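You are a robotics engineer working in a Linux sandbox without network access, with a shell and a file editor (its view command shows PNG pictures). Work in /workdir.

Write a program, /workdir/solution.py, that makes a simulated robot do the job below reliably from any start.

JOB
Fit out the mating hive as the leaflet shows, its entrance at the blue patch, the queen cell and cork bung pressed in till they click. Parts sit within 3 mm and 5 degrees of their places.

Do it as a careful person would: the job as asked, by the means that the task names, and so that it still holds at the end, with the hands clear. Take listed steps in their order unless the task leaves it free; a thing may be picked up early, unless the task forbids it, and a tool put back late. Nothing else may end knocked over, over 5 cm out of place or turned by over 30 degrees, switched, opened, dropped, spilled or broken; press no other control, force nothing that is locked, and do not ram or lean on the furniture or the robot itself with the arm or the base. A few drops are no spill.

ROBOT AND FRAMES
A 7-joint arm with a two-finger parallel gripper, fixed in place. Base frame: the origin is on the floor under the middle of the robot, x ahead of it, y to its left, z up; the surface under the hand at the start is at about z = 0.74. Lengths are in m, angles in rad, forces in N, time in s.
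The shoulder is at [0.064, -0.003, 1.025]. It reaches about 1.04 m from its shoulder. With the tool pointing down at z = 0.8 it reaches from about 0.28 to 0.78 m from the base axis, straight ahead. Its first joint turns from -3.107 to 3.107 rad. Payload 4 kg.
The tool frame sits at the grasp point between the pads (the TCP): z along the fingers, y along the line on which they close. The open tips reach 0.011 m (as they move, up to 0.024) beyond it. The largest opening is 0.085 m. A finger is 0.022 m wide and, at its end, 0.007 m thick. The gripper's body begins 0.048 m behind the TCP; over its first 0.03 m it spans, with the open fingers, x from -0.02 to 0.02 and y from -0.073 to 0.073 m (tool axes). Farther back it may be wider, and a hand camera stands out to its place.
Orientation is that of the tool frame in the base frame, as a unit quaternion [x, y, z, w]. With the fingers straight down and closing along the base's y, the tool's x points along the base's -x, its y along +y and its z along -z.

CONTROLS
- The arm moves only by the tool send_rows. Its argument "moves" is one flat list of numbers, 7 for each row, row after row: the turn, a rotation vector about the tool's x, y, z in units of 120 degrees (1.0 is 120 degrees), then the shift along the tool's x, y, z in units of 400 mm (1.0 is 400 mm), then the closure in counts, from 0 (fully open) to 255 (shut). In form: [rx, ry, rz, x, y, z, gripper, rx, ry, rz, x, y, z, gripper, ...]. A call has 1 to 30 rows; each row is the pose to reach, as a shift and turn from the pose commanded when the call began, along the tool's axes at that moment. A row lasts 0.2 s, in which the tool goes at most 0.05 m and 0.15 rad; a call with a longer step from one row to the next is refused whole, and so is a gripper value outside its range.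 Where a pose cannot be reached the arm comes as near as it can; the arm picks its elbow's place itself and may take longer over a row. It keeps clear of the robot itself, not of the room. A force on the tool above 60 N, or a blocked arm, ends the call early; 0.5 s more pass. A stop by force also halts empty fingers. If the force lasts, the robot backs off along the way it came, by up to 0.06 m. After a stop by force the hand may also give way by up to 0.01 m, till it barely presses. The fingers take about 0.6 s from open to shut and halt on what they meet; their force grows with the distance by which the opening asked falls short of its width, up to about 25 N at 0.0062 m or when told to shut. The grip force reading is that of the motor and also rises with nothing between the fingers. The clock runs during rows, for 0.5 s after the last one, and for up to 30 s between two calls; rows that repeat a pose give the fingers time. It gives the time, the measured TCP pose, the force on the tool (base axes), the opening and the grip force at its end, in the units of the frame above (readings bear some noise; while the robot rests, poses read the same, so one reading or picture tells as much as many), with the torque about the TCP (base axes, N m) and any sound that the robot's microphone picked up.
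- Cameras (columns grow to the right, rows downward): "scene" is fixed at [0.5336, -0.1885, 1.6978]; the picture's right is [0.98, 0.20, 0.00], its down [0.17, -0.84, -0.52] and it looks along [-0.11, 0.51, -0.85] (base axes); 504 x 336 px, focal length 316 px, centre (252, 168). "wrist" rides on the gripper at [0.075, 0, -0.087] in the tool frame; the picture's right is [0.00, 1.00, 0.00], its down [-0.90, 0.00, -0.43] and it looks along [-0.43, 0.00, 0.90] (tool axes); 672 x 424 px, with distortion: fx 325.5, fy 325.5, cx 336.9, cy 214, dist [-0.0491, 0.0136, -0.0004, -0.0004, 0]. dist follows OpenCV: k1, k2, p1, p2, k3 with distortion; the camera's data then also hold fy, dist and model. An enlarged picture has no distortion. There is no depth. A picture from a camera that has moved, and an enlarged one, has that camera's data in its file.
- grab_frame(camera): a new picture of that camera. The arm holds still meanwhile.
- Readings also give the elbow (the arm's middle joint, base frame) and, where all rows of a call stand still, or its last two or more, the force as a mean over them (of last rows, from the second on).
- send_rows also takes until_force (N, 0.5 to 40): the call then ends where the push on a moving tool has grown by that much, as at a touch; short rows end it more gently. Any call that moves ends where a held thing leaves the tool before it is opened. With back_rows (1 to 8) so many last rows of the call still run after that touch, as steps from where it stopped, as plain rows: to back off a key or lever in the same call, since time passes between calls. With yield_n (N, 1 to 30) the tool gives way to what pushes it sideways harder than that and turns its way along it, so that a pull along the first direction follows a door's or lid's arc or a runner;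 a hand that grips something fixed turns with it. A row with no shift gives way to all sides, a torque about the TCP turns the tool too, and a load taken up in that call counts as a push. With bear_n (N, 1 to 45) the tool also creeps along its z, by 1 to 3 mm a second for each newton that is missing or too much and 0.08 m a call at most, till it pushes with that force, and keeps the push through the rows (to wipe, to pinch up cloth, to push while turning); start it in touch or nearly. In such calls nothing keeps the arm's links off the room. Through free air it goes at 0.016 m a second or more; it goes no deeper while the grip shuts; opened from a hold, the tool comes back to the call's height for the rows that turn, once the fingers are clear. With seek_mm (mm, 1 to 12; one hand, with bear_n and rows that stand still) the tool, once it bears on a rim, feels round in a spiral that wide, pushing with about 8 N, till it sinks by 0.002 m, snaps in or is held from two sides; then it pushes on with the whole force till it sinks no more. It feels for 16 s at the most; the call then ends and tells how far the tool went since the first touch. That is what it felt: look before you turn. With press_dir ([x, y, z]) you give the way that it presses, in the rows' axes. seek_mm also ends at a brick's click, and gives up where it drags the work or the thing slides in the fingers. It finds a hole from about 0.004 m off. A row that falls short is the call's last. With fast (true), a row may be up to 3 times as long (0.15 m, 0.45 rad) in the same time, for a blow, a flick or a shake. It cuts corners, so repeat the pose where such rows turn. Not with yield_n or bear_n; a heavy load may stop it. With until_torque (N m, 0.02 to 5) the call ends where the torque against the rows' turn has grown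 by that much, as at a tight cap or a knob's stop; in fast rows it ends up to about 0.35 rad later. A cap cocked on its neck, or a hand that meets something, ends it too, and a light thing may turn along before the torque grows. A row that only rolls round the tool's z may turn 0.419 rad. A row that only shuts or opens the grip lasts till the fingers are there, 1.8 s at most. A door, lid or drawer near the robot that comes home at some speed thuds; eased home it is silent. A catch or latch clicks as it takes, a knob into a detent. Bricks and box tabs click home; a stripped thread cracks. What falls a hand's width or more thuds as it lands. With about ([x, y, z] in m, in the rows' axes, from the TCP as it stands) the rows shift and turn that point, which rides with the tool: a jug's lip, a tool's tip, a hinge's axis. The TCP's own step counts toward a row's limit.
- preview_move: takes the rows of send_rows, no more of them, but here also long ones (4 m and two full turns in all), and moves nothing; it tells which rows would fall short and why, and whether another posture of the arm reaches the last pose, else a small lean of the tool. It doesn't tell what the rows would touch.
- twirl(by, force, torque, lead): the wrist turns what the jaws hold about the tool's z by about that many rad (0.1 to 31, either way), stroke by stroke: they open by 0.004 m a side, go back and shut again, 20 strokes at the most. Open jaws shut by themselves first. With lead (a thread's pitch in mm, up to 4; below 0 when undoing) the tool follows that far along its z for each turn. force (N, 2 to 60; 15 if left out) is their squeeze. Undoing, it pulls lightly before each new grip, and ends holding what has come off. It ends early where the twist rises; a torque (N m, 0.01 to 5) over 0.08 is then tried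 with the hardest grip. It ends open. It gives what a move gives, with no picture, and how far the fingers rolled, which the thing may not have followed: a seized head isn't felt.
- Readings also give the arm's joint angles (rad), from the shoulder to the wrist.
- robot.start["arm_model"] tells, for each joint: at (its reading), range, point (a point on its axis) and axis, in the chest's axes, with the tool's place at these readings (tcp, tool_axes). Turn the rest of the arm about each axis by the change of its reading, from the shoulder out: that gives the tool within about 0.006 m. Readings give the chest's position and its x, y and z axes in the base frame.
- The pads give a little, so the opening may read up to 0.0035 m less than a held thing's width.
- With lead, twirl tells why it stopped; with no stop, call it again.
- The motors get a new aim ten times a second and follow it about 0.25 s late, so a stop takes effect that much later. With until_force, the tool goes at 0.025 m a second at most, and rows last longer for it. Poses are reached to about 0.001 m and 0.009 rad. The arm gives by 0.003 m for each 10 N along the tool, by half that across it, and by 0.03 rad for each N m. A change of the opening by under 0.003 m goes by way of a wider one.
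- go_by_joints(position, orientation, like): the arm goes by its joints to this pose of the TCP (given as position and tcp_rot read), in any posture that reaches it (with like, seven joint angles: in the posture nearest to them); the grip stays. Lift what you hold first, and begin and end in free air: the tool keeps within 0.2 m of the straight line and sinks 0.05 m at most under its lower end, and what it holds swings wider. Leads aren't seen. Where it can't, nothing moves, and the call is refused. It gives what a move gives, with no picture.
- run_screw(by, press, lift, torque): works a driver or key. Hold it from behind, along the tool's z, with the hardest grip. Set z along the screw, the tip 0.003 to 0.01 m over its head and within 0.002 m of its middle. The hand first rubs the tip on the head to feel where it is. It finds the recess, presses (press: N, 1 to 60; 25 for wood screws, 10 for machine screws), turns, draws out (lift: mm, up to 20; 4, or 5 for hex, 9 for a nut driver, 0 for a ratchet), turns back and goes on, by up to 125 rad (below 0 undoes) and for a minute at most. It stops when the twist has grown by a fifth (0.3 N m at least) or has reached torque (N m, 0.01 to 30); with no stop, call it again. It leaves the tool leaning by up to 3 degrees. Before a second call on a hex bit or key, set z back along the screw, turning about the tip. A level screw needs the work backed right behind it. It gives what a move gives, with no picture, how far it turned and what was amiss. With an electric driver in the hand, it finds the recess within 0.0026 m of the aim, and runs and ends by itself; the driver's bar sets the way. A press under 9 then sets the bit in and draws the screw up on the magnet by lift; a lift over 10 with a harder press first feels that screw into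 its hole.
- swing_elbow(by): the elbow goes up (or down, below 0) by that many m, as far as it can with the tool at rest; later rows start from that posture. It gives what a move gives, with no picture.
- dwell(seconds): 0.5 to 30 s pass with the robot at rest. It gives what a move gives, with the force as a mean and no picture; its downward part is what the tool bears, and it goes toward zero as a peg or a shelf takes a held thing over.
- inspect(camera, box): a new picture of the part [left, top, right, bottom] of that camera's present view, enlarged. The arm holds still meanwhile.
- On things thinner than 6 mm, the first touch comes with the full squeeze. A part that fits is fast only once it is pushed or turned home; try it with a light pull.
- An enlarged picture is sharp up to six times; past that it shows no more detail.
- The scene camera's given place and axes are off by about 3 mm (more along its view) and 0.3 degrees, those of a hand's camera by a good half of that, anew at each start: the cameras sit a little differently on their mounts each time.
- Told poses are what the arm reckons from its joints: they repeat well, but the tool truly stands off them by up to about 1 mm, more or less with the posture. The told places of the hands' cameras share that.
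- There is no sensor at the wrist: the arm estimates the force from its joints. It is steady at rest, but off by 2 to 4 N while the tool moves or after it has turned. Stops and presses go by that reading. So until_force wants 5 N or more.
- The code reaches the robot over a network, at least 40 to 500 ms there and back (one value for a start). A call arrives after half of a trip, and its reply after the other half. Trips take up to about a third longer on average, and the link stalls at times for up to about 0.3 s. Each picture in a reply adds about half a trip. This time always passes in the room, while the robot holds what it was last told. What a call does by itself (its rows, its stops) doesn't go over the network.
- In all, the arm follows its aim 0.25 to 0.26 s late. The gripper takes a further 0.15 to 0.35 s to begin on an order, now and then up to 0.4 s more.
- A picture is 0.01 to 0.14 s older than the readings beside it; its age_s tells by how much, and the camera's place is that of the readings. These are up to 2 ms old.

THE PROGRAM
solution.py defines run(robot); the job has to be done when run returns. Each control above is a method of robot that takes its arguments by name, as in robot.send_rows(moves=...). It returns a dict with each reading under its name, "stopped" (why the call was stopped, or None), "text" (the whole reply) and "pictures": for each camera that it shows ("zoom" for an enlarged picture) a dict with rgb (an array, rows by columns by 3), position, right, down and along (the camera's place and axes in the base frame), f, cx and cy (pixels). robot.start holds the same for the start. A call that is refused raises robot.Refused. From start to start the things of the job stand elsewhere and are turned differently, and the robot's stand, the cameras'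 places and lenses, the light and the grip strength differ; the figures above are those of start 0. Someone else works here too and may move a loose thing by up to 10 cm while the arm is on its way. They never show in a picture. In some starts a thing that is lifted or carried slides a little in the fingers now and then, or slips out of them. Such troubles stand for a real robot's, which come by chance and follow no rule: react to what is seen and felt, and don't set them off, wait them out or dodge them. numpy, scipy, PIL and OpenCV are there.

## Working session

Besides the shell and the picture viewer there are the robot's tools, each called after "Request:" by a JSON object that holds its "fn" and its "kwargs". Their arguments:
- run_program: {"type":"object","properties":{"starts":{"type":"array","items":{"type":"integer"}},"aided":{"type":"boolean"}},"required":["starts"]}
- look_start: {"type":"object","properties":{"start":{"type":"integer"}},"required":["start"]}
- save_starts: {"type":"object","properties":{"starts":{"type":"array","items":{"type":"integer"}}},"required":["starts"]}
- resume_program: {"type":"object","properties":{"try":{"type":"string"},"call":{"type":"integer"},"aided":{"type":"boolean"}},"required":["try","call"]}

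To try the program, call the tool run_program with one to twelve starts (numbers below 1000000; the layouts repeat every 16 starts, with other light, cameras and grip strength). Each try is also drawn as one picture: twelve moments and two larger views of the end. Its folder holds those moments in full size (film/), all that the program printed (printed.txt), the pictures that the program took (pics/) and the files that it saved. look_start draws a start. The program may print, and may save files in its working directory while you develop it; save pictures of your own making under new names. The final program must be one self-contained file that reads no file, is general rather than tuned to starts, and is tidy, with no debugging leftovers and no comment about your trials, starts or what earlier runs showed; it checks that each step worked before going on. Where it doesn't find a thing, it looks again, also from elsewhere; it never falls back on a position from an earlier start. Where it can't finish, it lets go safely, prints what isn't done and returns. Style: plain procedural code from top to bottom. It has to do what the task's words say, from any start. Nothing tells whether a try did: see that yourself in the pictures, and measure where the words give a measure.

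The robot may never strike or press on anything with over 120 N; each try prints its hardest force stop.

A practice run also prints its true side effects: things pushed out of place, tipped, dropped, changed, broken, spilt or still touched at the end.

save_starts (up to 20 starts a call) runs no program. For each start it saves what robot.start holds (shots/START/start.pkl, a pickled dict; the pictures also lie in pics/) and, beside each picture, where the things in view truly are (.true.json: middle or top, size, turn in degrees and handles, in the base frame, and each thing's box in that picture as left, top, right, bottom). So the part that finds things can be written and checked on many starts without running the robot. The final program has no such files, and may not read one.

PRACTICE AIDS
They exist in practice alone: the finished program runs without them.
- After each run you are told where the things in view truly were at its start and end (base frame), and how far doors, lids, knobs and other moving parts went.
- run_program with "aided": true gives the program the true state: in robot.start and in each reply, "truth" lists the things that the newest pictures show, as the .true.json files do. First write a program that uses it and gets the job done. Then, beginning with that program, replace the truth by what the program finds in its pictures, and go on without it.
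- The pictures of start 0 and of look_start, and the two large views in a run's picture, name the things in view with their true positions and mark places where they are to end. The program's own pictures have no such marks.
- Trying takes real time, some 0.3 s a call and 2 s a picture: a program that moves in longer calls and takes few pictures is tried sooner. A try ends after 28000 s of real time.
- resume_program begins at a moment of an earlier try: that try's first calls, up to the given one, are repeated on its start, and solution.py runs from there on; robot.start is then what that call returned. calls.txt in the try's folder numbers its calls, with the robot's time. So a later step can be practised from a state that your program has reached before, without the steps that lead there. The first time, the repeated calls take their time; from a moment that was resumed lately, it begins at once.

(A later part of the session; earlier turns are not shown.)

```bash
cd /workdir; ls dev tmp bak; wc -l dev/p*.py; cat dev/mk.sh dev/final.sh
```

```text
bak:
c016
c018
c023
c025
c027
c039
c040
c041
final_a.py

dev:
e1.py
e10.py
e11.py
e12.py
e13.py
e2.py
e3.py
e4.py
e5.py
e6.py
e7.py
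e8.py
e9.py
final.sh
hooks.py
lib0.py
meas.py
mk.sh
off.py
p1.py
p2.py
p3.py
p4.py
p5.py
p6.py
st.py

tmp:
a.png
acc.pkl
acc.py
all.png
b.png
b1.png
b1.py
b2.png
b2.py
b3.png
bench.py
bodypar.pkl
bundle.py
cal.pkl
cal2.pkl
cal3.pkl
cl.pkl
cl.py
cl2.py
close.pkl
col.pkl
col.py
col2.py
col3.py
col4.py
colC.pkl
coll.py
comb.py
combs.py
crop.py
d1.py
dropfit.pkl
drops.pkl
drops.py
e.py
e1.py
e2.py
ed.py
final.py
floorpar.pkl
fo.pkl
fo.py
fo2.py
fo3.py
g1.py
ih.pkl
ih_old.pkl
inhand.py
jolt.py
lay.pkl
lay.py
light.py
log.sh
m.py
mast.py
mc.py
mc1.txt
mc2.txt
mont.py
moves.py
multi.py
nat.py
o.txt
o1
o1.txt
o2
o2.txt
part.sh
pl.py
plan.py
plan2.py
plan_before.txt
pm.py
push.py
r112.py
res.py
results.sh
roofb.py
share.py
share2.py
show.py
sl.py
srch.py
stats.py
sum.sh
t.py
t1.py
t2.py
t3.py
t4.py
t5.py
tr.py
v1.py
v2.py
v3.py
v4.py
why.py
   398 dev/p1.py
   208 dev/p2.py
   236 dev/p3.py
   487 dev/p4.py
   292 dev/p5.py
   355 dev/p6.py
  1976 total
#!/bin/bash
cd /workdir; cat dev/p[0-9].py "$@" dev/hooks.py > solution.py; python3 -c "import solution"
#!/bin/bash
# tidy build without hooks
cd /workdir; cat dev/p[0-9].py | grep -v '^\s*dbg(' | python3 -c "import sys;print(sys.stdin.read().rstrip())" > solution.py; python3 -m py_compile solution.py && wc -l solution.py; grep -n 'brief\|dbg' solution.py
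```

```bash
cd /workdir; cat dev/p6.py
```

```text
# ---------------------------------------------------------------- taking and putting

def above(pose, height):
    """The pose lifted by a height, or by as much of it as the arm reaches."""
    while height > 0 and posture(shift(z=height) @ pose) is None:
        height -= 5
    return shift(z=max(height, 0)) @ pose


def home_in(goal, heights, way=UP, point=(0, 0, 0)):
    """Near a pose in steps, and learn on the way how far the arm keeps a point of the tool off its aim there."""
    for height in heights:
        lag = apply(state["aim"], point) - apply(state["tool"], point)
        state["lag"] = 0.6 * state["lag"] + 0.4 * lag.clip(-1.2, 1.2)
        stopped = move(shift(*(state["lag"] + height * way)) @ goal, stride=12.0, rest=1, until_force=10)
        if stopped:
            return stopped
    return None


def feel_round():
    """Bear lightly on a rim and feel round till the held part sinks in.  Gives how far it sank."""
    top = state["tool"][2, 3]
    send([state["aim"]] * 2, bear_n=8, seek_mm=3, press_dir=(-state["aim"][2, :3]).tolist())
    state["aim"] = state["tool"]
    return top - state["tool"][2, 3]


def holding(plan):
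    return abs(state["opening"] - plan["width"]) < min(3.5, plan["width"] / 2)


def all_in_place():
    """Tell whether the loose parts near the hand are where they were, and find those again that are not."""
    view, places, calm = snap(), state["places"], True
    for name, pose in [item for item in places.items() if item[0] in SEATS and item[0] not in (*RACK, "gate", *state["done"])]:
        near = length(apply(pose, skin_of(name))[:, :2] - view["tool"][:2, 3]).min() < 170
        if near and colour_share(name, pose, [view])[1] > 0.5:
            score, seen = relocate(name, pose, view, 120)
            dbg('  wide', name, round(score, 2), round(length(middle_of(name, seen) - middle_of(name, pose)), 1))
            if score < 0.3 or length(middle_of(name, seen) - middle_of(name, pose)) > 6:
                calm &= find_again(name, [pose]) and length(middle_of(name, places[name]) - middle_of(name, pose)) < 4
    return calm


def take(plan):
    """Pick a part up, and tell whether the fingers hold it."""
    name, pose = plan["name"], plan["source"]
    goal = pose @ plan["pose"]
    skin, way = apply(goal, hand_model(plan["opening"])["skin"]), way_out(name, goal)
    over = min((corners_of(name, pose) @ way).max() - (skin @ way).min(), 45)
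    hover = shift(*((over + 14) * way)) @ goal
    if not (travel(above(hover, max(46, TABLE + 116 - over - skin[:, 2].min())), 85 if way[2] > 0.7 else plan["opening"])):
        state["failures"].append(goal)
        return False
    if not all_in_place():
        return False
    grip(plan["opening"])
    if not travel(hover):
        state["failures"].append(goal)
        return False
    score, seen = relocate(name, pose, snap(corners_of(name, pose), 20), 60)
    dbg(' seen', name, brief(inverse(pose) @ seen), round(score, 2), 'joints', np.degrees(state["joints"]).round())
    if score < SURE or length(middle_of(name, seen) - middle_of(name, pose)) > 5:
        move(above(hover, 85))
        if find_again(name, [pose]) and length(middle_of(name, state["places"][name]) - middle_of(name, pose)) < 4:
            state["failures"].append(goal)
        return False
    state["places"][name], goal = seen, seen @ plan["pose"]
    stopped = home_in(goal, [over + 8, over + 4], way) or feel(shift(*state["lag"]) @ goal)
    dbg(' down', stopped, brief(inverse(goal) @ state["tool"]), state["force"])
    if not stopped or pose_gap(goal, state["tool"]) < 3:
        grip(plan["width"] - 3.5 if name == "cell" and plan["width"] > 30 else 0)
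        dbg(' shut', state["opening"], state["reply"]["grip_force"], brief(inverse(goal) @ state["tool"]), state["force"])
        if holding(plan):
            state["held"] = (name, inverse(plan["pose"]))
            del state["places"][name]
            stopped = feel(shift(*(35 * (seen[:3, 2] if seen[2, 2] > 0.99 else UP))) @ state["aim"], force=25, stride=5)
            dbg(' lifted', stopped, state["opening"], state["force"])
            return True
        grip(plan["opening"])
    state["failures"].append(goal)
    move(shift(*((over + 30) * way)) @ goal)
    return False


def drag(plan):
    """Draw a part over the table under the finger tips, and see where it got to."""
    path = plan["path"]
    if travel(above(path[0], 25), plan["opening"]) and feel(shift(z=-20) @ path[0], force=6, stride=2):
        depth = path[0][2, 3] - state["aim"][2, 3] + 3
        stopped = send(paced([state["aim"], *(shift(z=-depth) @ tool for tool in path)], 5.0), until_force=20)
        dbg(' dragged', depth, stopped, state["force"])
    move(above(state["aim"], 60))
    find_again(plan["name"], [plan["target"]])


def look_in_hand(view):
    """Measure how the part lies in the fingers; it may have slid down or swung there."""
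    name, in_hand = state["held"]
    pose, tool = view["tool"] @ in_hand, view["tool"]
    pivot, found = upright(tool @ shift(z=15)), []
    slides = [shift(z=-down) for down in (0, 3, 6, 9, 13)]
    swings = [shift(z=-down) @ slip for down in (1, 6) for k in range(-18, 19, 6) for slip in (turn(y=k), shift(k))]
    for slips, spread, doubt in ((slides, (0.8, 0.3, 1.5, 1, 1.2, 0.5), 0.0), (swings, (2, 0.3, 3, 1, 3, 0.5), 0.12)):
        if not found or best_first(found)[0][0] < 0.62:
            for slip in slips:
                seen, score, _ = fit(name, pivot @ slip @ inverse(pivot) @ pose, [view], spread, pivot)
                score *= min(1.0, colours_on(name, seen, view)[1] / 0.25)
                found.append((score - doubt - 0.003 * pose_gap(pose, seen), seen))
    score, seen = best_first(found)[0]
    dbg(' in hand', name, brief(inverse(pose) @ seen), round(score, 2), len(found))
    if score > 0.8 * SURE and colours_on(name, pose, view)[1] > 0.2:
        state["held"] = (name, inverse(tool) @ seen)
    return score


def look_at_work(name):
    """Measure the held part and its seat in one picture."""
    base = SEATS[name][0]
    view = snap(np.concatenate([corners_of(name, state["tool"] @ state["held"][1]), corners_of(name, seat_of(name))]), 25)
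    look_in_hand(view)
    view["screens"].append((model_of(name), view["tool"] @ state["held"][1], 1.0))
    pose, support, _ = fit(base, state["places"][base], [view], (1, 1, 0.3, 0.05, 0.05, 0.3))
    dbg(' base', base, brief(inverse(state["places"][base]) @ pose), round(support, 2), 'joints', np.degrees(state["joints"]).round())
    if support > SURE and name not in ("crown", "roof"):
        change = pose @ inverse(state["places"][base])
        for part in ("crown",) if base == "crown" else ("floor", *state["done"]):
            state["places"][part] = change @ state["places"][part]


def let_go(plan):
    """Open the fingers a little, note where the part is left, and draw the hand away."""
    name, in_hand = state["held"]
    move(shift(z=state["tool"][2, 3] - state["aim"][2, 3]) @ state["aim"])
    state["held"], state["places"][name] = None, state["tool"] @ in_hand
    grip(plan["width"] + (10 if hand_room(state["tool"], plan["width"] + 10, name) > 2 else 4))
    feel(shift(*(28 * way_out(name, state["aim"]))) @ state["aim"], force=12, stride=5)
    move(above(state["aim"], 35))


def insert(plan):
    """Carry the held part to its seat and ease it in.  Tells whether it went in, and leaves the fingers shut."""
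    name, entry = plan["name"], SEATS[plan["name"]][2]
    way_round, hangs = inverse(seat_of(name)) @ plan["target"], kind_of(name) == "frame"

    def tool_at(x=0.0, y=0.0, z=0.0):
        return seat_of(name) @ shift(x, y, z) @ way_round @ inverse(state["held"][1])

    def is_in(height):
        slack = 8.0 if name in ("gate", "excluder", "tub", "fondant") else 4.5 if hangs else 2.5
        return state["tool"][2, 3] < tool_at(z=height + slack)[2, 3] or name in ROUND and state["clicked"]

    def lower(x, y, height):
        for z, stride in ((max(entry - 8, height), 1.5), (height + 3, 4.0), (height or -12, 1.0)):
            if tool_at(z=z)[2, 3] < state["aim"][2, 3] and feel(shift(*state["lag"]) @ tool_at(x, y, z), stride=stride):
                return True
        return False

    aside = 2.5 if name in RACK else 1.2
    for attempt, (x, y) in enumerate(((0, 0), (0, 0), (0, aside), (0, -aside), (1.2, 0), (-1.2, 0))):
        if not (holding(plan) and travel(tool_at(0, -35 if name == "gate" else 0, entry + 18))):
            return False
        look_at_work(name)
        if name == "gate" and not feel(tool_at(0, -8, entry + 14)):
            look_at_work(name)
        height = putting_cost(name, tool_at(), plan["width"])[1].get("height", plan["height"])
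        leading = apply(inverse(tool_at()) @ seat_of(name), (0, 0, 70 if hangs else 0))
        state["clicked"] = False
        stopped = (not holding(plan) or home_in(tool_at(x, y), entry + np.array([10, 7, 4.5, 2.5]), point=leading)
                   or lower(x, y, height))
        dbg(' inserted', str(stopped)[:50], height, brief(inverse(tool_at()) @ state["tool"]), state["force"], state["clicked"])
        if not holding(plan):
            return False
        if not is_in(height) or hangs and stopped:
            look_in_hand(snap(corners_of(name, state["tool"] @ state["held"][1]), 25))
        if not is_in(height) and (not hangs or attempt > 3):
            if feel_round() > 20:
                lower(0, 0, height)
            dbg(' felt round', brief(inverse(tool_at()) @ state["tool"]), state["force"], state["clicked"])
        if is_in(height) and not (hangs and stopped and attempt < 4 and not is_in(1.7)):
            return holding(plan)
        feel(shift(z=tool_at(z=entry + 14)[2, 3] - state["aim"][2, 3]) @ state["aim"], force=25)
    return False


def set_down(plan):
    """Carry the held part to its patch of the table and lower it till it rests there."""
    name = plan["name"]
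    if not (holding(plan) and travel(shift(z=20) @ plan["target"] @ inverse(state["held"][1]))):
        return False
    look_in_hand(snap(corners_of(name, state["tool"] @ state["held"][1]), 25))
    goal = plan["target"] @ inverse(state["held"][1])
    if not feel(shift(z=4) @ goal):
        feel(shift(z=-4) @ goal, force=6, stride=1)
    dbg(' set down', brief(inverse(goal) @ state["tool"]), state["force"])
    return holding(plan)


def fondant_in_tub(view):
    """The fondant's pose in the tub, with a score; there only its top shows, brighter than all round it."""
    rims = [rim_of(15.2 + more, 42.2 + more, 80) for more in (-0.7, 0.7)]
    poses = [seat_of("fondant") @ shift(x, y) @ turn(z=yaw)
             for x in np.arange(-7.2, 7.3, 0.4) for y in np.arange(-8, 8.1, 0.4) for yaw in np.arange(-6.4, 6.5, 0.8)]
    inner, outer = (np.log(10 + sample(view["rgb"], project(view, np.array([apply(pose, rim) for pose in poses]))[0]).mean(2))
                    for rim in rims)
    scores = np.tanh((inner - outer) / 0.25).mean(1)
    return scores.max() - 0.15, poses[scores.argmax()]


def seen_in_seat(name):
    """The pose in which pictures show a part in or near its seat, from a second side if need be; or None."""
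    seat, base = seat_of(name), "floor" if name in ("crown", "roof") else SEATS[name][0]
    middle, front = middle_of(name, seat), -state["places"]["floor"][:3, 1]
    spread = np.array([1, 1, 1, 0.5, 0.1 if kind_of(name) == "frame" else 0.5, 0.5])
    grip(85)
    near = name != "gate" and length(apply(inverse(state["tool"]), middle) - (0, 0, 110)) < 110
    for direction in (None if near else UP + 0.4 * front * (name == "gate"), UP + 0.6 * front):
        if direction is None or look_over(middle, 230 + model_of(name)["size"] / 3, direction):
            toward_feeder = np.sign(state["aim"][:3, 1] @ state["places"]["floor"][:3, 0])
            views = side_by_side(corners_of(name, seat), [(0, 0), (60 * toward_feeder, 0)][:1 if name in LOOSE else 2])
            pose, support, _ = fit(base, state["places"][base], views, (1.5, 1.5, 1, 0.05, 0.05, 0.3))
            dbg('  steady', base, brief(inverse(state["places"][base]) @ pose), round(support, 2), len(views))
            for view in views if support > SURE else ():
                view["camera"] = state["places"][base] @ inverse(pose) @ view["camera"]
            if name == "fondant":
                score, pose = fondant_in_tub(views[0])
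            else:
                score, pose = best_first((support - doubt, pose) for slack, doubt in ((1.2, 0), (5, 0.1))
                                         for pose, support, _ in [fit(name, seat, views, slack * spread)])[0]
            dbg('SEATED', name, brief(inverse(seat) @ pose), [round(float(score), 2)], colour_share(name, pose, views))
            if score > 0.8 * SURE and (off_seat(name, pose) < 3 or name in LOOSE and abs(pose[2, 3] - seat[2, 3]) < 3):
                return pose
    return None


def off_seat(name, pose):
    """How far a part is from its seat; 5 degrees count as 3.5 mm."""
    seat = seat_of(name)
    return max(length(middle_of(name, pose) - middle_of(name, seat)),
               0.7 * min(length(rotation_of(inverse(seat @ spin) @ pose)) for spin in spins_of(name)))


def tips_over(name, pose, height, opening):
    """Bring the finger tips over a part's middle.  Gives the tool's pose with the tips at a height on it, or None."""
    tool = min((pose @ spin @ shift(z=height + tip_reach(opening)) @ DOWN for spin in spins_of(name)),
               key=lambda tool: strain(tool, 30))
    return tool if travel(shift(z=30) @ tool, opening) and not home_in(tool, (24, 20)) else None


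def centre_tub():
    """Spread the fingers in the tub, and sweep them to where its long walls belong."""
    seat = seat_of("tub")
    tool = tips_over("tub", seat, 85, 76)
    if tool is not None and not feel(shift(*state["lag"]) @ tool):
        for opening in (76, 85):
            grip(opening)
            for x in (-11, 10.5, 0):
                feel(shift(*(state["lag"] + x * seat[:3, 0])) @ tool, force=12, stride=3)
    move(above(state["aim"], 80))


def bear_on(name, pose, force):
    """Press on a part's top with the shut fingers, and draw it along to the middle of its seat."""
    tool = tips_over(name, pose, model_of(name)["high"][2], 0)
    if tool is not None and (feel(shift(z=3) @ tool) or feel(shift(z=-8) @ tool, force=6, stride=1)):
        way = (seat_of(name) - pose)[:2, 3] * (name in LOOSE)
        send([shift(*(share * way)) @ state["aim"] for share in np.linspace(-1, 1.1, 14).clip(0)], bear_n=force)
        state["aim"] = state["tool"]
    move(above(state["aim"], 80))


def settle(name):
    """Tell whether a part sits in its seat.  Loose fits are eased to its middle, and plugs pressed till they click."""
    state["places"][name] = seat_of(name)
    for attempt in range(5):
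        tub = seen_in_seat("tub") if name == "fondant" else None
        pose = seen_in_seat(name)
        if pose is None:
            return False
        state["places"][name], tub = blend(seat_of(name), pose, 0.5), pose if name == "tub" else tub
        if attempt < 4 and tub is not None and off_seat("tub", tub) > 1.4 + 0.3 * attempt:
            centre_tub()
        elif attempt < 4 and name == "fondant" and off_seat(name, pose) > 1.4 + 0.2 * attempt:
            bear_on(name, pose, 20)
        elif attempt < 2 and name in ROUND and not state["clicked"]:
            bear_on(name, pose, 20 + 15 * attempt)
        else:
            return off_seat(name, pose) < 3 or name in LOOSE


def install(name):
    """Get a part into its seat, and tell whether it sits there."""
    places = state["places"]
    state["failures"] = []
    find_leaflet()
    for _ in range(14):
        if name not in places and not find_again(name, [seat_of(name)]):
            return False
        if off_seat(name, places[name]) < (10 if name in LOOSE else 3.5):
            pose = places[name]
            if settle(name):
                return True
            places[name] = pose
        plan = plan_for(name)
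        dbg('PLAN', name, plan and {k: (brief(v) if np.ndim(v) else v) for k, v in plan.items()})
        if plan is None:
            return False
        if "path" in plan:
            drag(plan)
            continue
        if not take(plan):
            continue
        part, state["clicked"] = plan["name"], False
        arrived = insert(plan) if plan.get("seated") else set_down(plan)
        if not arrived and holding(plan):
            state["failures"].append(plan["target"] @ plan["pose"])
            if not set_down(dict(plan, target=plan["source"])) and holding(plan):
                feel(shift(z=-200) @ state["aim"])
        pose = state["tool"] @ state["held"][1]
        if holding(plan):
            let_go(plan)
        else:
            dbg('LOST', part, brief(pose), 'hive', brief(inverse(places["floor"]) @ pose), 'from', brief(inverse(plan["source"]) @ pose))
            state["held"] = None
            move(above(state["aim"], 60))
        over_seat = length((middle_of(name, pose) - middle_of(name, seat_of(name)))[:2]) < 12
        if plan.get("seated") and over_seat and settle(name):
            return True
        state["set aside"] += [part] if arrived and part != name else []
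        if not find_again(part, [pose, plan["source"], plan["target"]]):
            return False
    return False


def run(robot):
    state.clear()
    state.update({"robot": robot, "held": None, "mount": MOUNT, "lag": np.zeros(3), "clicked": False, "done": [], "set aside": [],
                  "places": {"robot": shift(*SHOULDER[:2], TABLE)}, "table": np.zeros((1, 3)), "gains": np.ones(3), "light": 1.0})
    take_readings(robot.start)
    state.update(aim=state["tool"], closure=255 * max(0.0, 1 - state["opening"] / 85),
                 lens=view_of(robot.start["pictures"]["wrist"]))
    move(shift(z=max(0, 1100 - state["aim"][2, 3])) @ state["aim"], 45)
    go_by_joints(from_polar((polar(state["aim"])[0], 430, 1130, 0, 0, 0)))
    if find_floor():
        survey()
        for name in SEATS:
            if name == "crown":
                settle("fondant")
            if not install(name):
                break
            state["done"].append(name)
    move(above(state["aim"], 80))
    missing = [name for name in SEATS if name not in state["done"]]
    print("Not fitted: " + ", ".join(missing) if missing else "The hive is fitted out.")
```

```bash
cd /workdir; cat dev/p5.py; cat dev/e13.py; cat dev/e12.py
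```

```text
# ---------------------------------------------------------------- choosing a grasp

# For each part: what it sits on, its place there, and how high above that place it first meets its guides.
SEATS = {"grille": ("floor", shift(-35, 0, -6), 7), "body": ("floor", shift(), 11),
         "gate": ("body", shift(-35, -71.4, 0), 25), "excluder": ("body", shift(57), 97),
         "tub": ("body", shift(91), 100), "fondant": ("body", shift(91, 0, 4), 96),
         **{f"frame {k + 1}": ("body", shift(33 * k - 99, 0, 18), 12) for k in range(5)},
         "crown": ("body", shift(z=94), 7), "cell": ("crown", shift(-49.5, 0, -12), 24),
         "bung": ("crown", shift(91, 0, 6), 6), "roof": ("body", shift(z=92), 28)}
ONE_WAY_ROUND = ("floor", "combs", "body", "crown")
ROUND = ("bung", "cell")
LOOSE = ("tub", "fondant")
# Where a part is pinched: a frame along whose y the fingers close, the width between them, half the breadth of the
# faces that they press, and how far down and up these faces the pads may go.
ACROSS = turn(z=90)
ENDS = turn(x=90), turn(x=-90)
PINCHES = {"grille": [(shift(), 8, 20, 5.5, None)],
           "gate": [(ACROSS, 44, 3.3, 31, 20), *((shift(z=26) @ end, 52, 22, -2.1, None) for end in ENDS)],
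           "excluder": [(shift(y=y) @ ACROSS, 4, 54 - abs(y), 74, None) for y in (0, -28, 28)],
           "tub": [(ACROSS, 50, 53, 79, 20)],
           "fondant": [(ACROSS, 36, 45, 66, None), *((shift(z=40) @ end, 80, 18, 14, None) for end in ENDS)],
           "frame": [(ACROSS, 18, 61, 68, None), *((shift(y=y) @ ACROSS, 18, 61 - abs(y), 73, None) for y in (0, -35, 35)),
                     *((shift(z=75) @ end, 10, 9, 51.5, None) for end in ENDS)],
           "crown": [(shift(10) @ ACROSS, 20, 20, 13.5, None)], "roof": [(shift(), 20, 20, 43.5, None)],
           "bung": [(shift(), 34, 17, 7.5, 18.5)],
           "cell": [(shift(), 24, 12, 25.3, 36.7), (shift(), 24, 16, 25.3, 36.7), (shift(), 14, 14, None, 23),
                    *((shift(z=19) @ end, 38, 12, -9, None) for end in ENDS)]}
# The attitudes in which a part that may topple is set down to be gripped anew; from each it can reach the one before.
UPRIGHT, SIDES, ASLANT, INVERTED = (turn(),), (turn(y=90), turn(y=-90)), (turn(y=125),), (DOWN,)
LADDERS = {"gate": [UPRIGHT, ENDS], "excluder": [], "tub": [UPRIGHT, ENDS, SIDES, INVERTED], "fondant": [UPRIGHT, ENDS, SIDES],
           "frame": [UPRIGHT, SIDES, ASLANT], "cell": [UPRIGHT, SIDES, INVERTED], "bung": [UPRIGHT, SIDES, INVERTED]}
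AMPLE = 2.0


def pinch(spot, tilt, width, cost=0.0):
    """A grasp in a part's frame, with the middle of the finger tips at the spot."""
    return {"pose": spot @ DOWN @ turn(y=tilt) @ shift(z=-tip_reach(width)), "width": width, "cost": cost}


def grasps_for(name):
    tilts = [side * tilt for tilt in (8, 16, 24, 32, 40, 48, 56, 75, 90, 105, 124, 132, 140, 160) for side in (1, -1)] + [0, 180]
    if name == "body":
        spots = [(x, y, 0, 12, abs(x) / 5) for x in (0, -33, 30, -66, -90, 90) for y in (-62, 62)]
        spots += [(x, y, 90, 11, 12 + abs(y) / 4) for x in (-124.5, 124.5) for y in (0, -25, 25)]
        return [pinch(shift(x, y, 70 + 11 * abs(sin(tilt))) @ turn(z=yaw + flip), tilt, width, cost)
                for x, y, yaw, width, cost in spots for flip in (0, 180) for tilt in tilts if abs(tilt) <= 40]
    grasps = [pinch(shift(8 * np.sign(tilt), y, 73 + 11 * abs(sin(tilt))), tilt, 3, 40)
              for y in (-51.5, 51.5) for tilt in tilts if name == "tub" and abs(tilt) <= 40]
    for rank, (site, width, half, low, high) in enumerate(PINCHES[kind_of(name)]):
        for tilt in [tilt for tilt in tilts if (low if abs(tilt) <= 90 else high)]:
            aside = np.sign(tilt) * min(half - 1.2 - 11 * abs(cos(tilt)), (20 - half) * sin(tilt) ** 2)
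            height = low + 11 * abs(sin(tilt)) if abs(tilt) <= 90 else high - 11 * abs(sin(tilt))
            grasps += [pinch(site @ turn(z=flip) @ shift(aside, 0, height), tilt, width, 12 * rank)
                       for flip in ((0, 180) if name in ONE_WAY_ROUND else (0,))]
    return grasps


def pinches_from(hand, face, width, pose):
    """The deepest pinches side by side on a face of a part at a pose, by a hand of one attitude in the part's frame."""
    spots, skin, grasps = apply(inverse(hand), face), hand_model(width + 3)["skin"], []
    for x in np.arange(spots[:, 0].min() + 2, spots[:, 0].max(), 6):
        depths = np.sort(spots[abs(spots[:, 0] - x) < 11, 2])
        for area in [area for area in (240, 140, 90, 44) if area < len(depths)]:
            tool = hand @ shift(x, spots[0, 1], depths[area] - tip_reach(width))
            if all(clearance(apply(pose @ tool, points), enough=1.0) > 0.2 for points in (skin[::9], skin)):
                grasps.append({"pose": tool, "width": width, "cost": 8000 / area + abs(x - spots[:, 0].mean()) / 4})
                break
    return grasps


def odd_grasps(name):
    """Grasps, however shallow, on any two faces that the fingers can reach as a part lies now."""
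    pose, grasps = state["places"][name], []
    for piece in model_of(name)["solids"] if name not in ("body", *ROUND) else ():
        for site in (turn(), ACROSS, ENDS[0]):
            corners = apply(inverse(site), piece["corners"])
            (x0, y0, z0), (x1, y1, z1) = corners.min(0), corners.max(0)
            face = apply(site, [(x, (y0 + y1) / 2, z) for x in np.arange(x0 + 0.5, x1) for z in np.arange(z0 + 0.5, z1)])
            for hand in [site @ turn(y=tilt) @ turn(z=flip) for tilt in range(0, 360, 15) for flip in (0, 180)]:
                if y1 - y0 < 81 and strain(pose @ shift(*face.mean(0)) @ hand @ shift(z=-50), 45) < np.inf:
                    grasps += sorted(pinches_from(hand, face, y1 - y0, pose), key=lambda grasp: grasp["cost"])[:6]
    return grasps


def spins_of(name):
    """The turns that leave a part as it is."""
    spins = [turn(z=yaw) for yaw in range(0, 360, 360 if name in ONE_WAY_ROUND else 10 if name in ROUND else 180)]
    return spins + [spin @ shift(z=model_of(name)["high"][2]) @ DOWN for spin in spins if name in ("excluder", "fondant")]


def seat_of(name):
    base, place, _ = SEATS[name]
    return state["places"][base] @ place


def seats_of(name):
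    return [seat_of(name) @ spin for spin in spins_of(name)]


def upright(tool):
    """The tool's frame, turned about the line on which the fingers close till its z points most nearly up."""
    return tool @ turn(y=np.degrees(np.arctan2(tool[2, 0], tool[2, 2])))


def way_out(name, tool):
    """The direction in which the open fingers come off a part: upward if they can, else straight back."""
    way = upright(tool)[:3, 2]
    return -tool[:3, 2] if way[2] < 0.7 or name == "tub" and tool[2, 2] > -0.8 else way


def hand_room(tool, opening, name, enough=6.0):
    """How much room the hand has at a pose and on its way to it."""
    skin, way = apply(tool, hand_model(opening)["skin"]), way_out(name, tool)
    if skin[:, 2].min() < TABLE - 1 or skin[hand_model(opening)["skin"][:, 2] < -10, 2].min() < TABLE + 6:
        return -9.0
    return clearance(np.concatenate([skin, skin + 12 * way, skin[::3] + 35 * way, skin[1::3] + 35 * way + 30 * UP]), (name,), enough)


def strain(tool, rise):
    """How awkward a pose and the one above it are for the arm; endless out of reach."""
    lean = angle_between(tool[:3, 2], -UP)
    joints = posture(tool) if lean < 100 else None
    if joints is None or posture(shift(z=rise) @ tool) is None:
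        return np.inf
    if lean > 60 and any(posture(shift(z=height) @ from_polar(polar(tool) * (1, 1, 1, 1, share, share)) @ shift(z=-30)) is None
                         for height in (0, 120) for share in (1, 0.8, 0.6, 0.4)):
        return np.inf
    roll = max(abs(joints[6]), abs(joints[4] + joints[6]))
    return (0.6 * lean + 2 * max(0.0, lean - 60) + 0.02 * roll + 0.2 * max(0.0, roll - 140) + max(0.0, roll - 180)
            + 0.3 * max(0.0, 40 - joints[3]) + 0.3 * max(0.0, joints[5] - 100))


def taking_cost(name, tool, width):
    """What it costs to get the fingers round a part, how wide they should open, and the room that they have."""
    room, spare = max((min(hand_room(tool, width + spare, name), spare / 2), spare) for spare in (14, 9, 5, 3))
    cost = 0.7 * (6 - room) ** 2 + 60 * max(0.0, AMPLE - room) if room > 0.3 else np.inf
    return cost, {"opening": min(85, width + spare), "room": room}


def putting_cost(name, tool, width):
    """What it costs to let a part go, and how far above its seat that must be for the fingers to fit."""
    in_hive = length((tool - state["places"]["floor"] @ SEATS[name][1])[:2, 3]) < 75
    highest = in_hive * (36 if name in LOOSE else 11 if kind_of(name) == "frame" else 0)
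    for height in range(highest + 1):
        if hand_room(shift(z=height) @ tool, width + (8 if in_hive and name == "fondant" else 4), name, 1.0) > 0.4:
            return 3.0 * height, {"height": height + 2 * (height > 0 and name not in LOOSE)}
    return np.inf, {}


def cheapest(name, grasp, poses, rise, cost_at, limit):
    """The best of a part's poses for a grasp: its cost, the pose, and the details that cost_at gives."""
    best = limit, None, None
    for effort, k in sorted((strain(pose @ grasp["pose"], rise), k) for k, pose in enumerate(poses)):
        if effort >= best[0]:
            break
        cost, detail = cost_at(name, poses[k] @ grasp["pose"], grasp["width"])
        cost += sum(60 for failed in state["failures"] if pose_gap(failed, poses[k] @ grasp["pose"]) < 25)
        if effort + cost < best[0]:
            best = effort + cost, poses[k], detail
    return best


def plan_move(name, grasps, targets, rise):
    """The best way to take a part from where it is to one of the targets, or None."""
    pose, best = state["places"][name], {"cost": 1000}
    if name in ROUND and abs(pose[2, 2]) < 0.9:
        pose = pose @ turn(z=heading(pose[2, :2]))
    sources = [pose @ spin for spin in spins_of(name)]
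    for grasp in sorted(grasps, key=lambda grasp: grasp["cost"] + 30 * (pose @ grasp["pose"])[2, 2]):
        limit = best["cost"] - grasp["cost"]
        if not all(any(strain(end @ grasp["pose"], 0) < limit for end in ends) for ends in (sources, targets)):
            continue
        taking, source, at_source = cheapest(name, grasp, sources, 45, taking_cost, limit)
        if source is None:
            continue
        putting, target, at_target = cheapest(name, grasp, targets, rise, putting_cost, limit - taking)
        if target is not None:
            best = dict(grasp, cost=grasp["cost"] + taking + putting, name=name, source=source, target=target,
                        **at_source, **at_target)
    return best if "target" in best else None


def bench_poses(name, attitudes):
    """Poses of a part on the freest patches of the table; a slim part that lies there lies across the arm's reach."""
    spots = [from_polar((bearing, radius, TABLE + 8, 0, 0, 0))[:3, 3]
             for bearing in np.arange(-150, 150, 2.5) for radius in range(360, 661, 25)]
    radius, count = model_of(name)["size"] / 2, 6 if kind_of(name) in ("frame", "gate", *LOOSE) else 3
    rooms = [(min(clearance([spot], enough=radius + 90), 1.5 * on_table(spot)), spot) for spot in spots if on_table(spot) > 30]
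    chosen = []
    for _, spot in best_first((room - 0.05 * abs(length(spot - SHOULDER) - 580), spot) for room, spot in rooms):
        if len(chosen) < count and all(length(spot - other) > 100 for other in chosen):
            chosen.append(spot)
    poses = [shift(*spot[:2]) @ turn(z=yaw) @ resting(name, attitude, TABLE)
             for spot in chosen for yaw in range(0, 360, 20) for attitude in attitudes]
    return [pose for pose in poses if clearance(apply(pose, skin_of(name)), (name,)) > 8
            and (name in LOOSE or -0.5 < pose[:2, 2] @ unit((pose[:3, 3] - SHOULDER)[:2]) < 0.2)]


def first_ample(plans):
    """The first of the plans that leaves the fingers ample room, else the first at all."""
    tight = None
    for plan in plans:
        if ample(plan):
            return plan
        tight = tight or plan
    return tight


def supposing(changes, planner, *arguments):
    """What a planner would give if things stood elsewhere, or nowhere (None)."""
    places = state["places"]
    state["places"] = {name: pose for name, pose in {**places, **changes}.items() if pose is not None}
    plan = planner(*arguments)
    state["places"] = places
    return plan


def plan_step(name, grasps, targets, beyond):
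    """A move to one of the targets, if possible to one from which a second move reaches one of the poses beyond."""
    plans = []
    while len(plans) < 10 and None not in plans:
        plans.append(plan_move(name, grasps, targets, 45))
        if plans[-1]:
            if not beyond or ample(supposing({name: plans[-1]["target"]}, plan_move, name, grasps_for(name), beyond, 45)):
                return plans[-1]
            targets = [target for target in targets if pose_gap(target, plans[-1]["target"]) > 50]
    return plans[0]


def plan_aside(name, grasps, seats=()):
    """A move to a free patch of the table, into the best attitude that the part can reach."""
    rungs = [bench_poses(name, attitudes) for attitudes in LADDERS.get(kind_of(name), [UPRIGHT])]
    return first_ample(plan_step(name, grasps, targets, sum(rungs[:k], list(seats))) for k, targets in enumerate(rungs))


def ample(plan):
    return plan is not None and plan["room"] >= AMPLE


def plan_onward(name, grasps):
    """A move into the part's seat or, failing that, to a pose from which it gets there more easily."""
    plan = plan_move(name, grasps, seats_of(name), SEATS[name][2] + 30)
    plan = plan and dict(plan, seated=True)
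    return plan if ample(plan) else first_ample([plan, plan_aside(name, grasps, seats_of(name))])


def free_if(name, changes):
    """Whether a part would be easy to take if other things stood elsewhere, or nowhere (None)."""
    return ample(supposing(changes, plan_onward, name, grasps_for(name)))


def plan_drag(name):
    """A way to draw a part over the table under the finger tips, to where they can get round it; or None."""
    pose, opening, slides = state["places"][name], 50 if model_of(name)["size"] > 100 else 0, []
    skin, top = apply(pose, skin_of(name)), shift(*middle_of(name, pose)[:2], corners_of(name, pose)[:, 2].max())
    tightest = clearance(skin, (name,), 3.0) - 1
    for way in np.concatenate([circle(radius, 0, count=12) for radius in (15, 50, 100, 160)]):
        for yaw in (0, -45, 45, -90, 90):
            steps = [top @ shift(*(share * way)) @ turn(z=share * yaw) @ inverse(top) for share in np.linspace(0, 1, 13)]
            if on_table(top[:3, 3] + way) > 0 and all(clearance(apply(step, skin), (name,), 3.0) > tightest for step in steps):
                slides.append((clearance(apply(steps[-1], skin), (name,), 60.0) - 0.1 * length(way), steps))
    for _, steps in best_first(slides)[:30]:
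        paths = [[step @ top @ turn(z=roll) @ shift(z=tip_reach(opening)) @ DOWN for step in steps] for roll in range(0, 360, 20)]
        for effort, k in sorted((strain(path[0], 25) + strain(path[-1], 25), k) for k, path in enumerate(paths)):
            if effort < np.inf and all(hand_room(tool, opening, name) > 1 for tool in paths[k][::2]):
                if free_if(name, {name: steps[-1] @ pose}):
                    return {"name": name, "opening": opening, "path": paths[k], "target": steps[-1] @ pose}
                break
    return None


def plan_for(name):
    """The next move toward seating a part.  That may be to put a thing aside that is in the way."""
    places = state["places"]
    if name == "body":
        for small in ROUND:
            built = {other: None for other in list(SEATS)[:list(SEATS).index(small)]}
            built.update(body=seat_of("body"), crown=seat_of("body") @ SEATS["crown"][1])
            if small in places and small not in state["set aside"] and not free_if(small, built):
                aside = plan_aside(small, grasps_for(small))
                if ample(aside):
                    return aside
    plan = plan_onward(name, grasps_for(name))
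    others = [other for other in SEATS if other in places and other not in (name, *RACK, "gate", *state["done"], *state["set aside"])]
    for other in sorted(others, key=lambda other: model_of(other)["size"]) if not ample(plan) else ():
        if length(apply(places[other], skin_of(other)) - middle_of(name, places[name])).min() < 200:
            aside = plan_aside(other, grasps_for(other)) if free_if(name, {other: None}) else None
            if ample(aside) or aside and not plan:
                return aside
    return plan or plan_onward(name, odd_grasps(name)) or plan_drag(name)




# experiments: fondant drag variants, frame planted flat in the body
def drag(variant, pose, way):
    tool = tips_over("fondant", pose, 80, 0)
    trace = []
    def mark(): trace.append(((state["tool"] - tool)[:3, 3] @ seat_of("fondant")[:3, :3]).round(1).tolist())
    if tool is not None and (feel(shift(z=3) @ tool) or feel(shift(z=-8) @ tool, force=6, stride=1)):
        mark()
        if variant == 0:
            send([shift(*(share * way)) @ state["aim"] for share in np.linspace(-1, 1.1, 14).clip(0)], bear_n=20)
        elif variant == 1:
            radii = np.r_[0, 0, 0, 0, 0, np.linspace(0, 3.5, 5), np.linspace(3.5, 0, 18), 0, 0]
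            send([shift(*(np.clip(k / 4 - 1, 0, 1) * way + r * np.array([cos(60 * k), sin(60 * k)]))) @ state["aim"] for k, r in enumerate(radii)], bear_n=20)
        else:
            aim = state["aim"]
            radii = np.r_[0, 0, np.linspace(0, 3.5, 4), np.linspace(3.5, 0, 18), 0]
            send([shift(*(np.clip(k / 3 - 0.4, 0, 1) * way + r * np.array([cos(60 * k), sin(60 * k)])), -2.5) @ aim for k, r in enumerate(radii)])
        mark(); trace.append(state["force"].tolist())
        if variant < 2: state["aim"] = state["tool"]
        move(shift(z=9) @ state["aim"], 6, rest=1); mark()
    move(above(state["aim"], 71))
    return trace
def plant(name, rng):
    plan = plan_for(name)
    if not take(plan): return
    side = rng.choice([-1, 1]); x = rng.uniform(-50, -14) if name == "frame 1" else rng.uniform(-24, -12)
    target = state["places"]["body"] @ shift(x, rng.uniform(34, 44) * side, 14) @ turn(x=28 * side) @ turn(z=90)
    tool = min((target @ spin @ inverse(state["held"][1]) for spin in spins_of(name)), key=lambda t: strain(t, 100))
    dbg('PLANT', side, x, travel(above(tool, 100)), feel(tool))
    state["held"] = None
    grip(30); move(state["aim"] @ shift(z=-50)); move(above(state["aim"], 80))
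    find_again(name, [target])
_install = install
def install(name):
    rng = state.setdefault("rng", np.random.default_rng(int(state["robot"].start["pictures"]["wrist"]["rgb"].sum())))
    which = state.setdefault("which", "frame %d" % rng.integers(1, 3))
    if name == "gate": return True
    if name == which: plant(name, rng)
    ok = _install(name)
    dbg('RESULT', name, ok)
    if name == "fondant" and ok:
        seat = seat_of(name); pose = seen_in_seat(name)
        for k in range(9):
            if pose is None: break
            goal = seat @ shift(*(1.1 * unit(rng.normal(size=2))))
            way = (goal - pose)[:2, 3]
            trace = drag(k % 3, pose, way)
            new = seen_in_seat(name)
            if new is not None: dbg('DRAG', [k % 3, (np.r_[way, 0] @ seat[:3, :2]).round(1).tolist(), ((new - pose)[:3, 3] @ seat[:3, :2]).round(1).tolist(), round(heading((inverse(pose) @ new)[:3, 0]), 1), trace])
            pose = new
    return ok and name != which
# induced drops with real recovery
DROP = {'armed': None, 'rng': None}
P_DROP = dict(grille=.1, body=.1, gate=.35, excluder=.2, tub=.2, fondant=.2, frame=.35, crown=.1, cell=.15, bung=.15, roof=.1)
_send = send
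def send(poses, **options):
    if DROP['armed'] is not None and state["held"] and not options:
        k = DROP['armed']
        if k >= len(poses) - 1:
            DROP['armed'] = max(0, k - len(poses)); return _send(poses, **options)
        DROP['armed'] = None
        moves = []; poses = (poses + poses[-1:] * 3)[:min(k, 26) + 3]
        for i, pose in enumerate(poses):
            step = inverse(state["aim"]) @ pose
            moves += [*(rotation_of(step) / 120), *(step[:3, 3] / 400), state["closure"] if i < len(poses) - 3 else max(0, 255 * (1 - (state["opening"] + 5) / 85))]
        order("send_rows", moves=[float(v) for v in moves])
        state["aim"] = poses[-1] if not state["reply"]["stopped"] else state["tool"]
        dbg('INDUCED', state["held"][0], k)
        grip(0)
        return "lost"
    return _send(poses, **options)
_install = install
def install(name):
    if DROP['rng'] is None: DROP['rng'] = np.random.default_rng(int(state["robot"].start["pictures"]["wrist"]["rgb"].sum()))
    armed = DROP['rng'].random() < P_DROP[kind_of(name)]
    DROP['armed'] = int(DROP['rng'].integers(0, 20)) if armed else None
    ok = _install(name)
    dbg('RESULT', name, 'dropped' if armed and DROP['armed'] is None else 'plain', ok)
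    if not ok: DROP.setdefault('bad', []).append(name)
    return ok or name in ('grille', 'gate', 'cell', 'bung') or kind_of(name) in ('excluder', 'fondant', 'frame') and (
        name not in state["places"] or abs(apply(inverse(state["places"]["body"]), middle_of(name, state["places"][name]))[:2] / (150, 90)).max() > 1)
```

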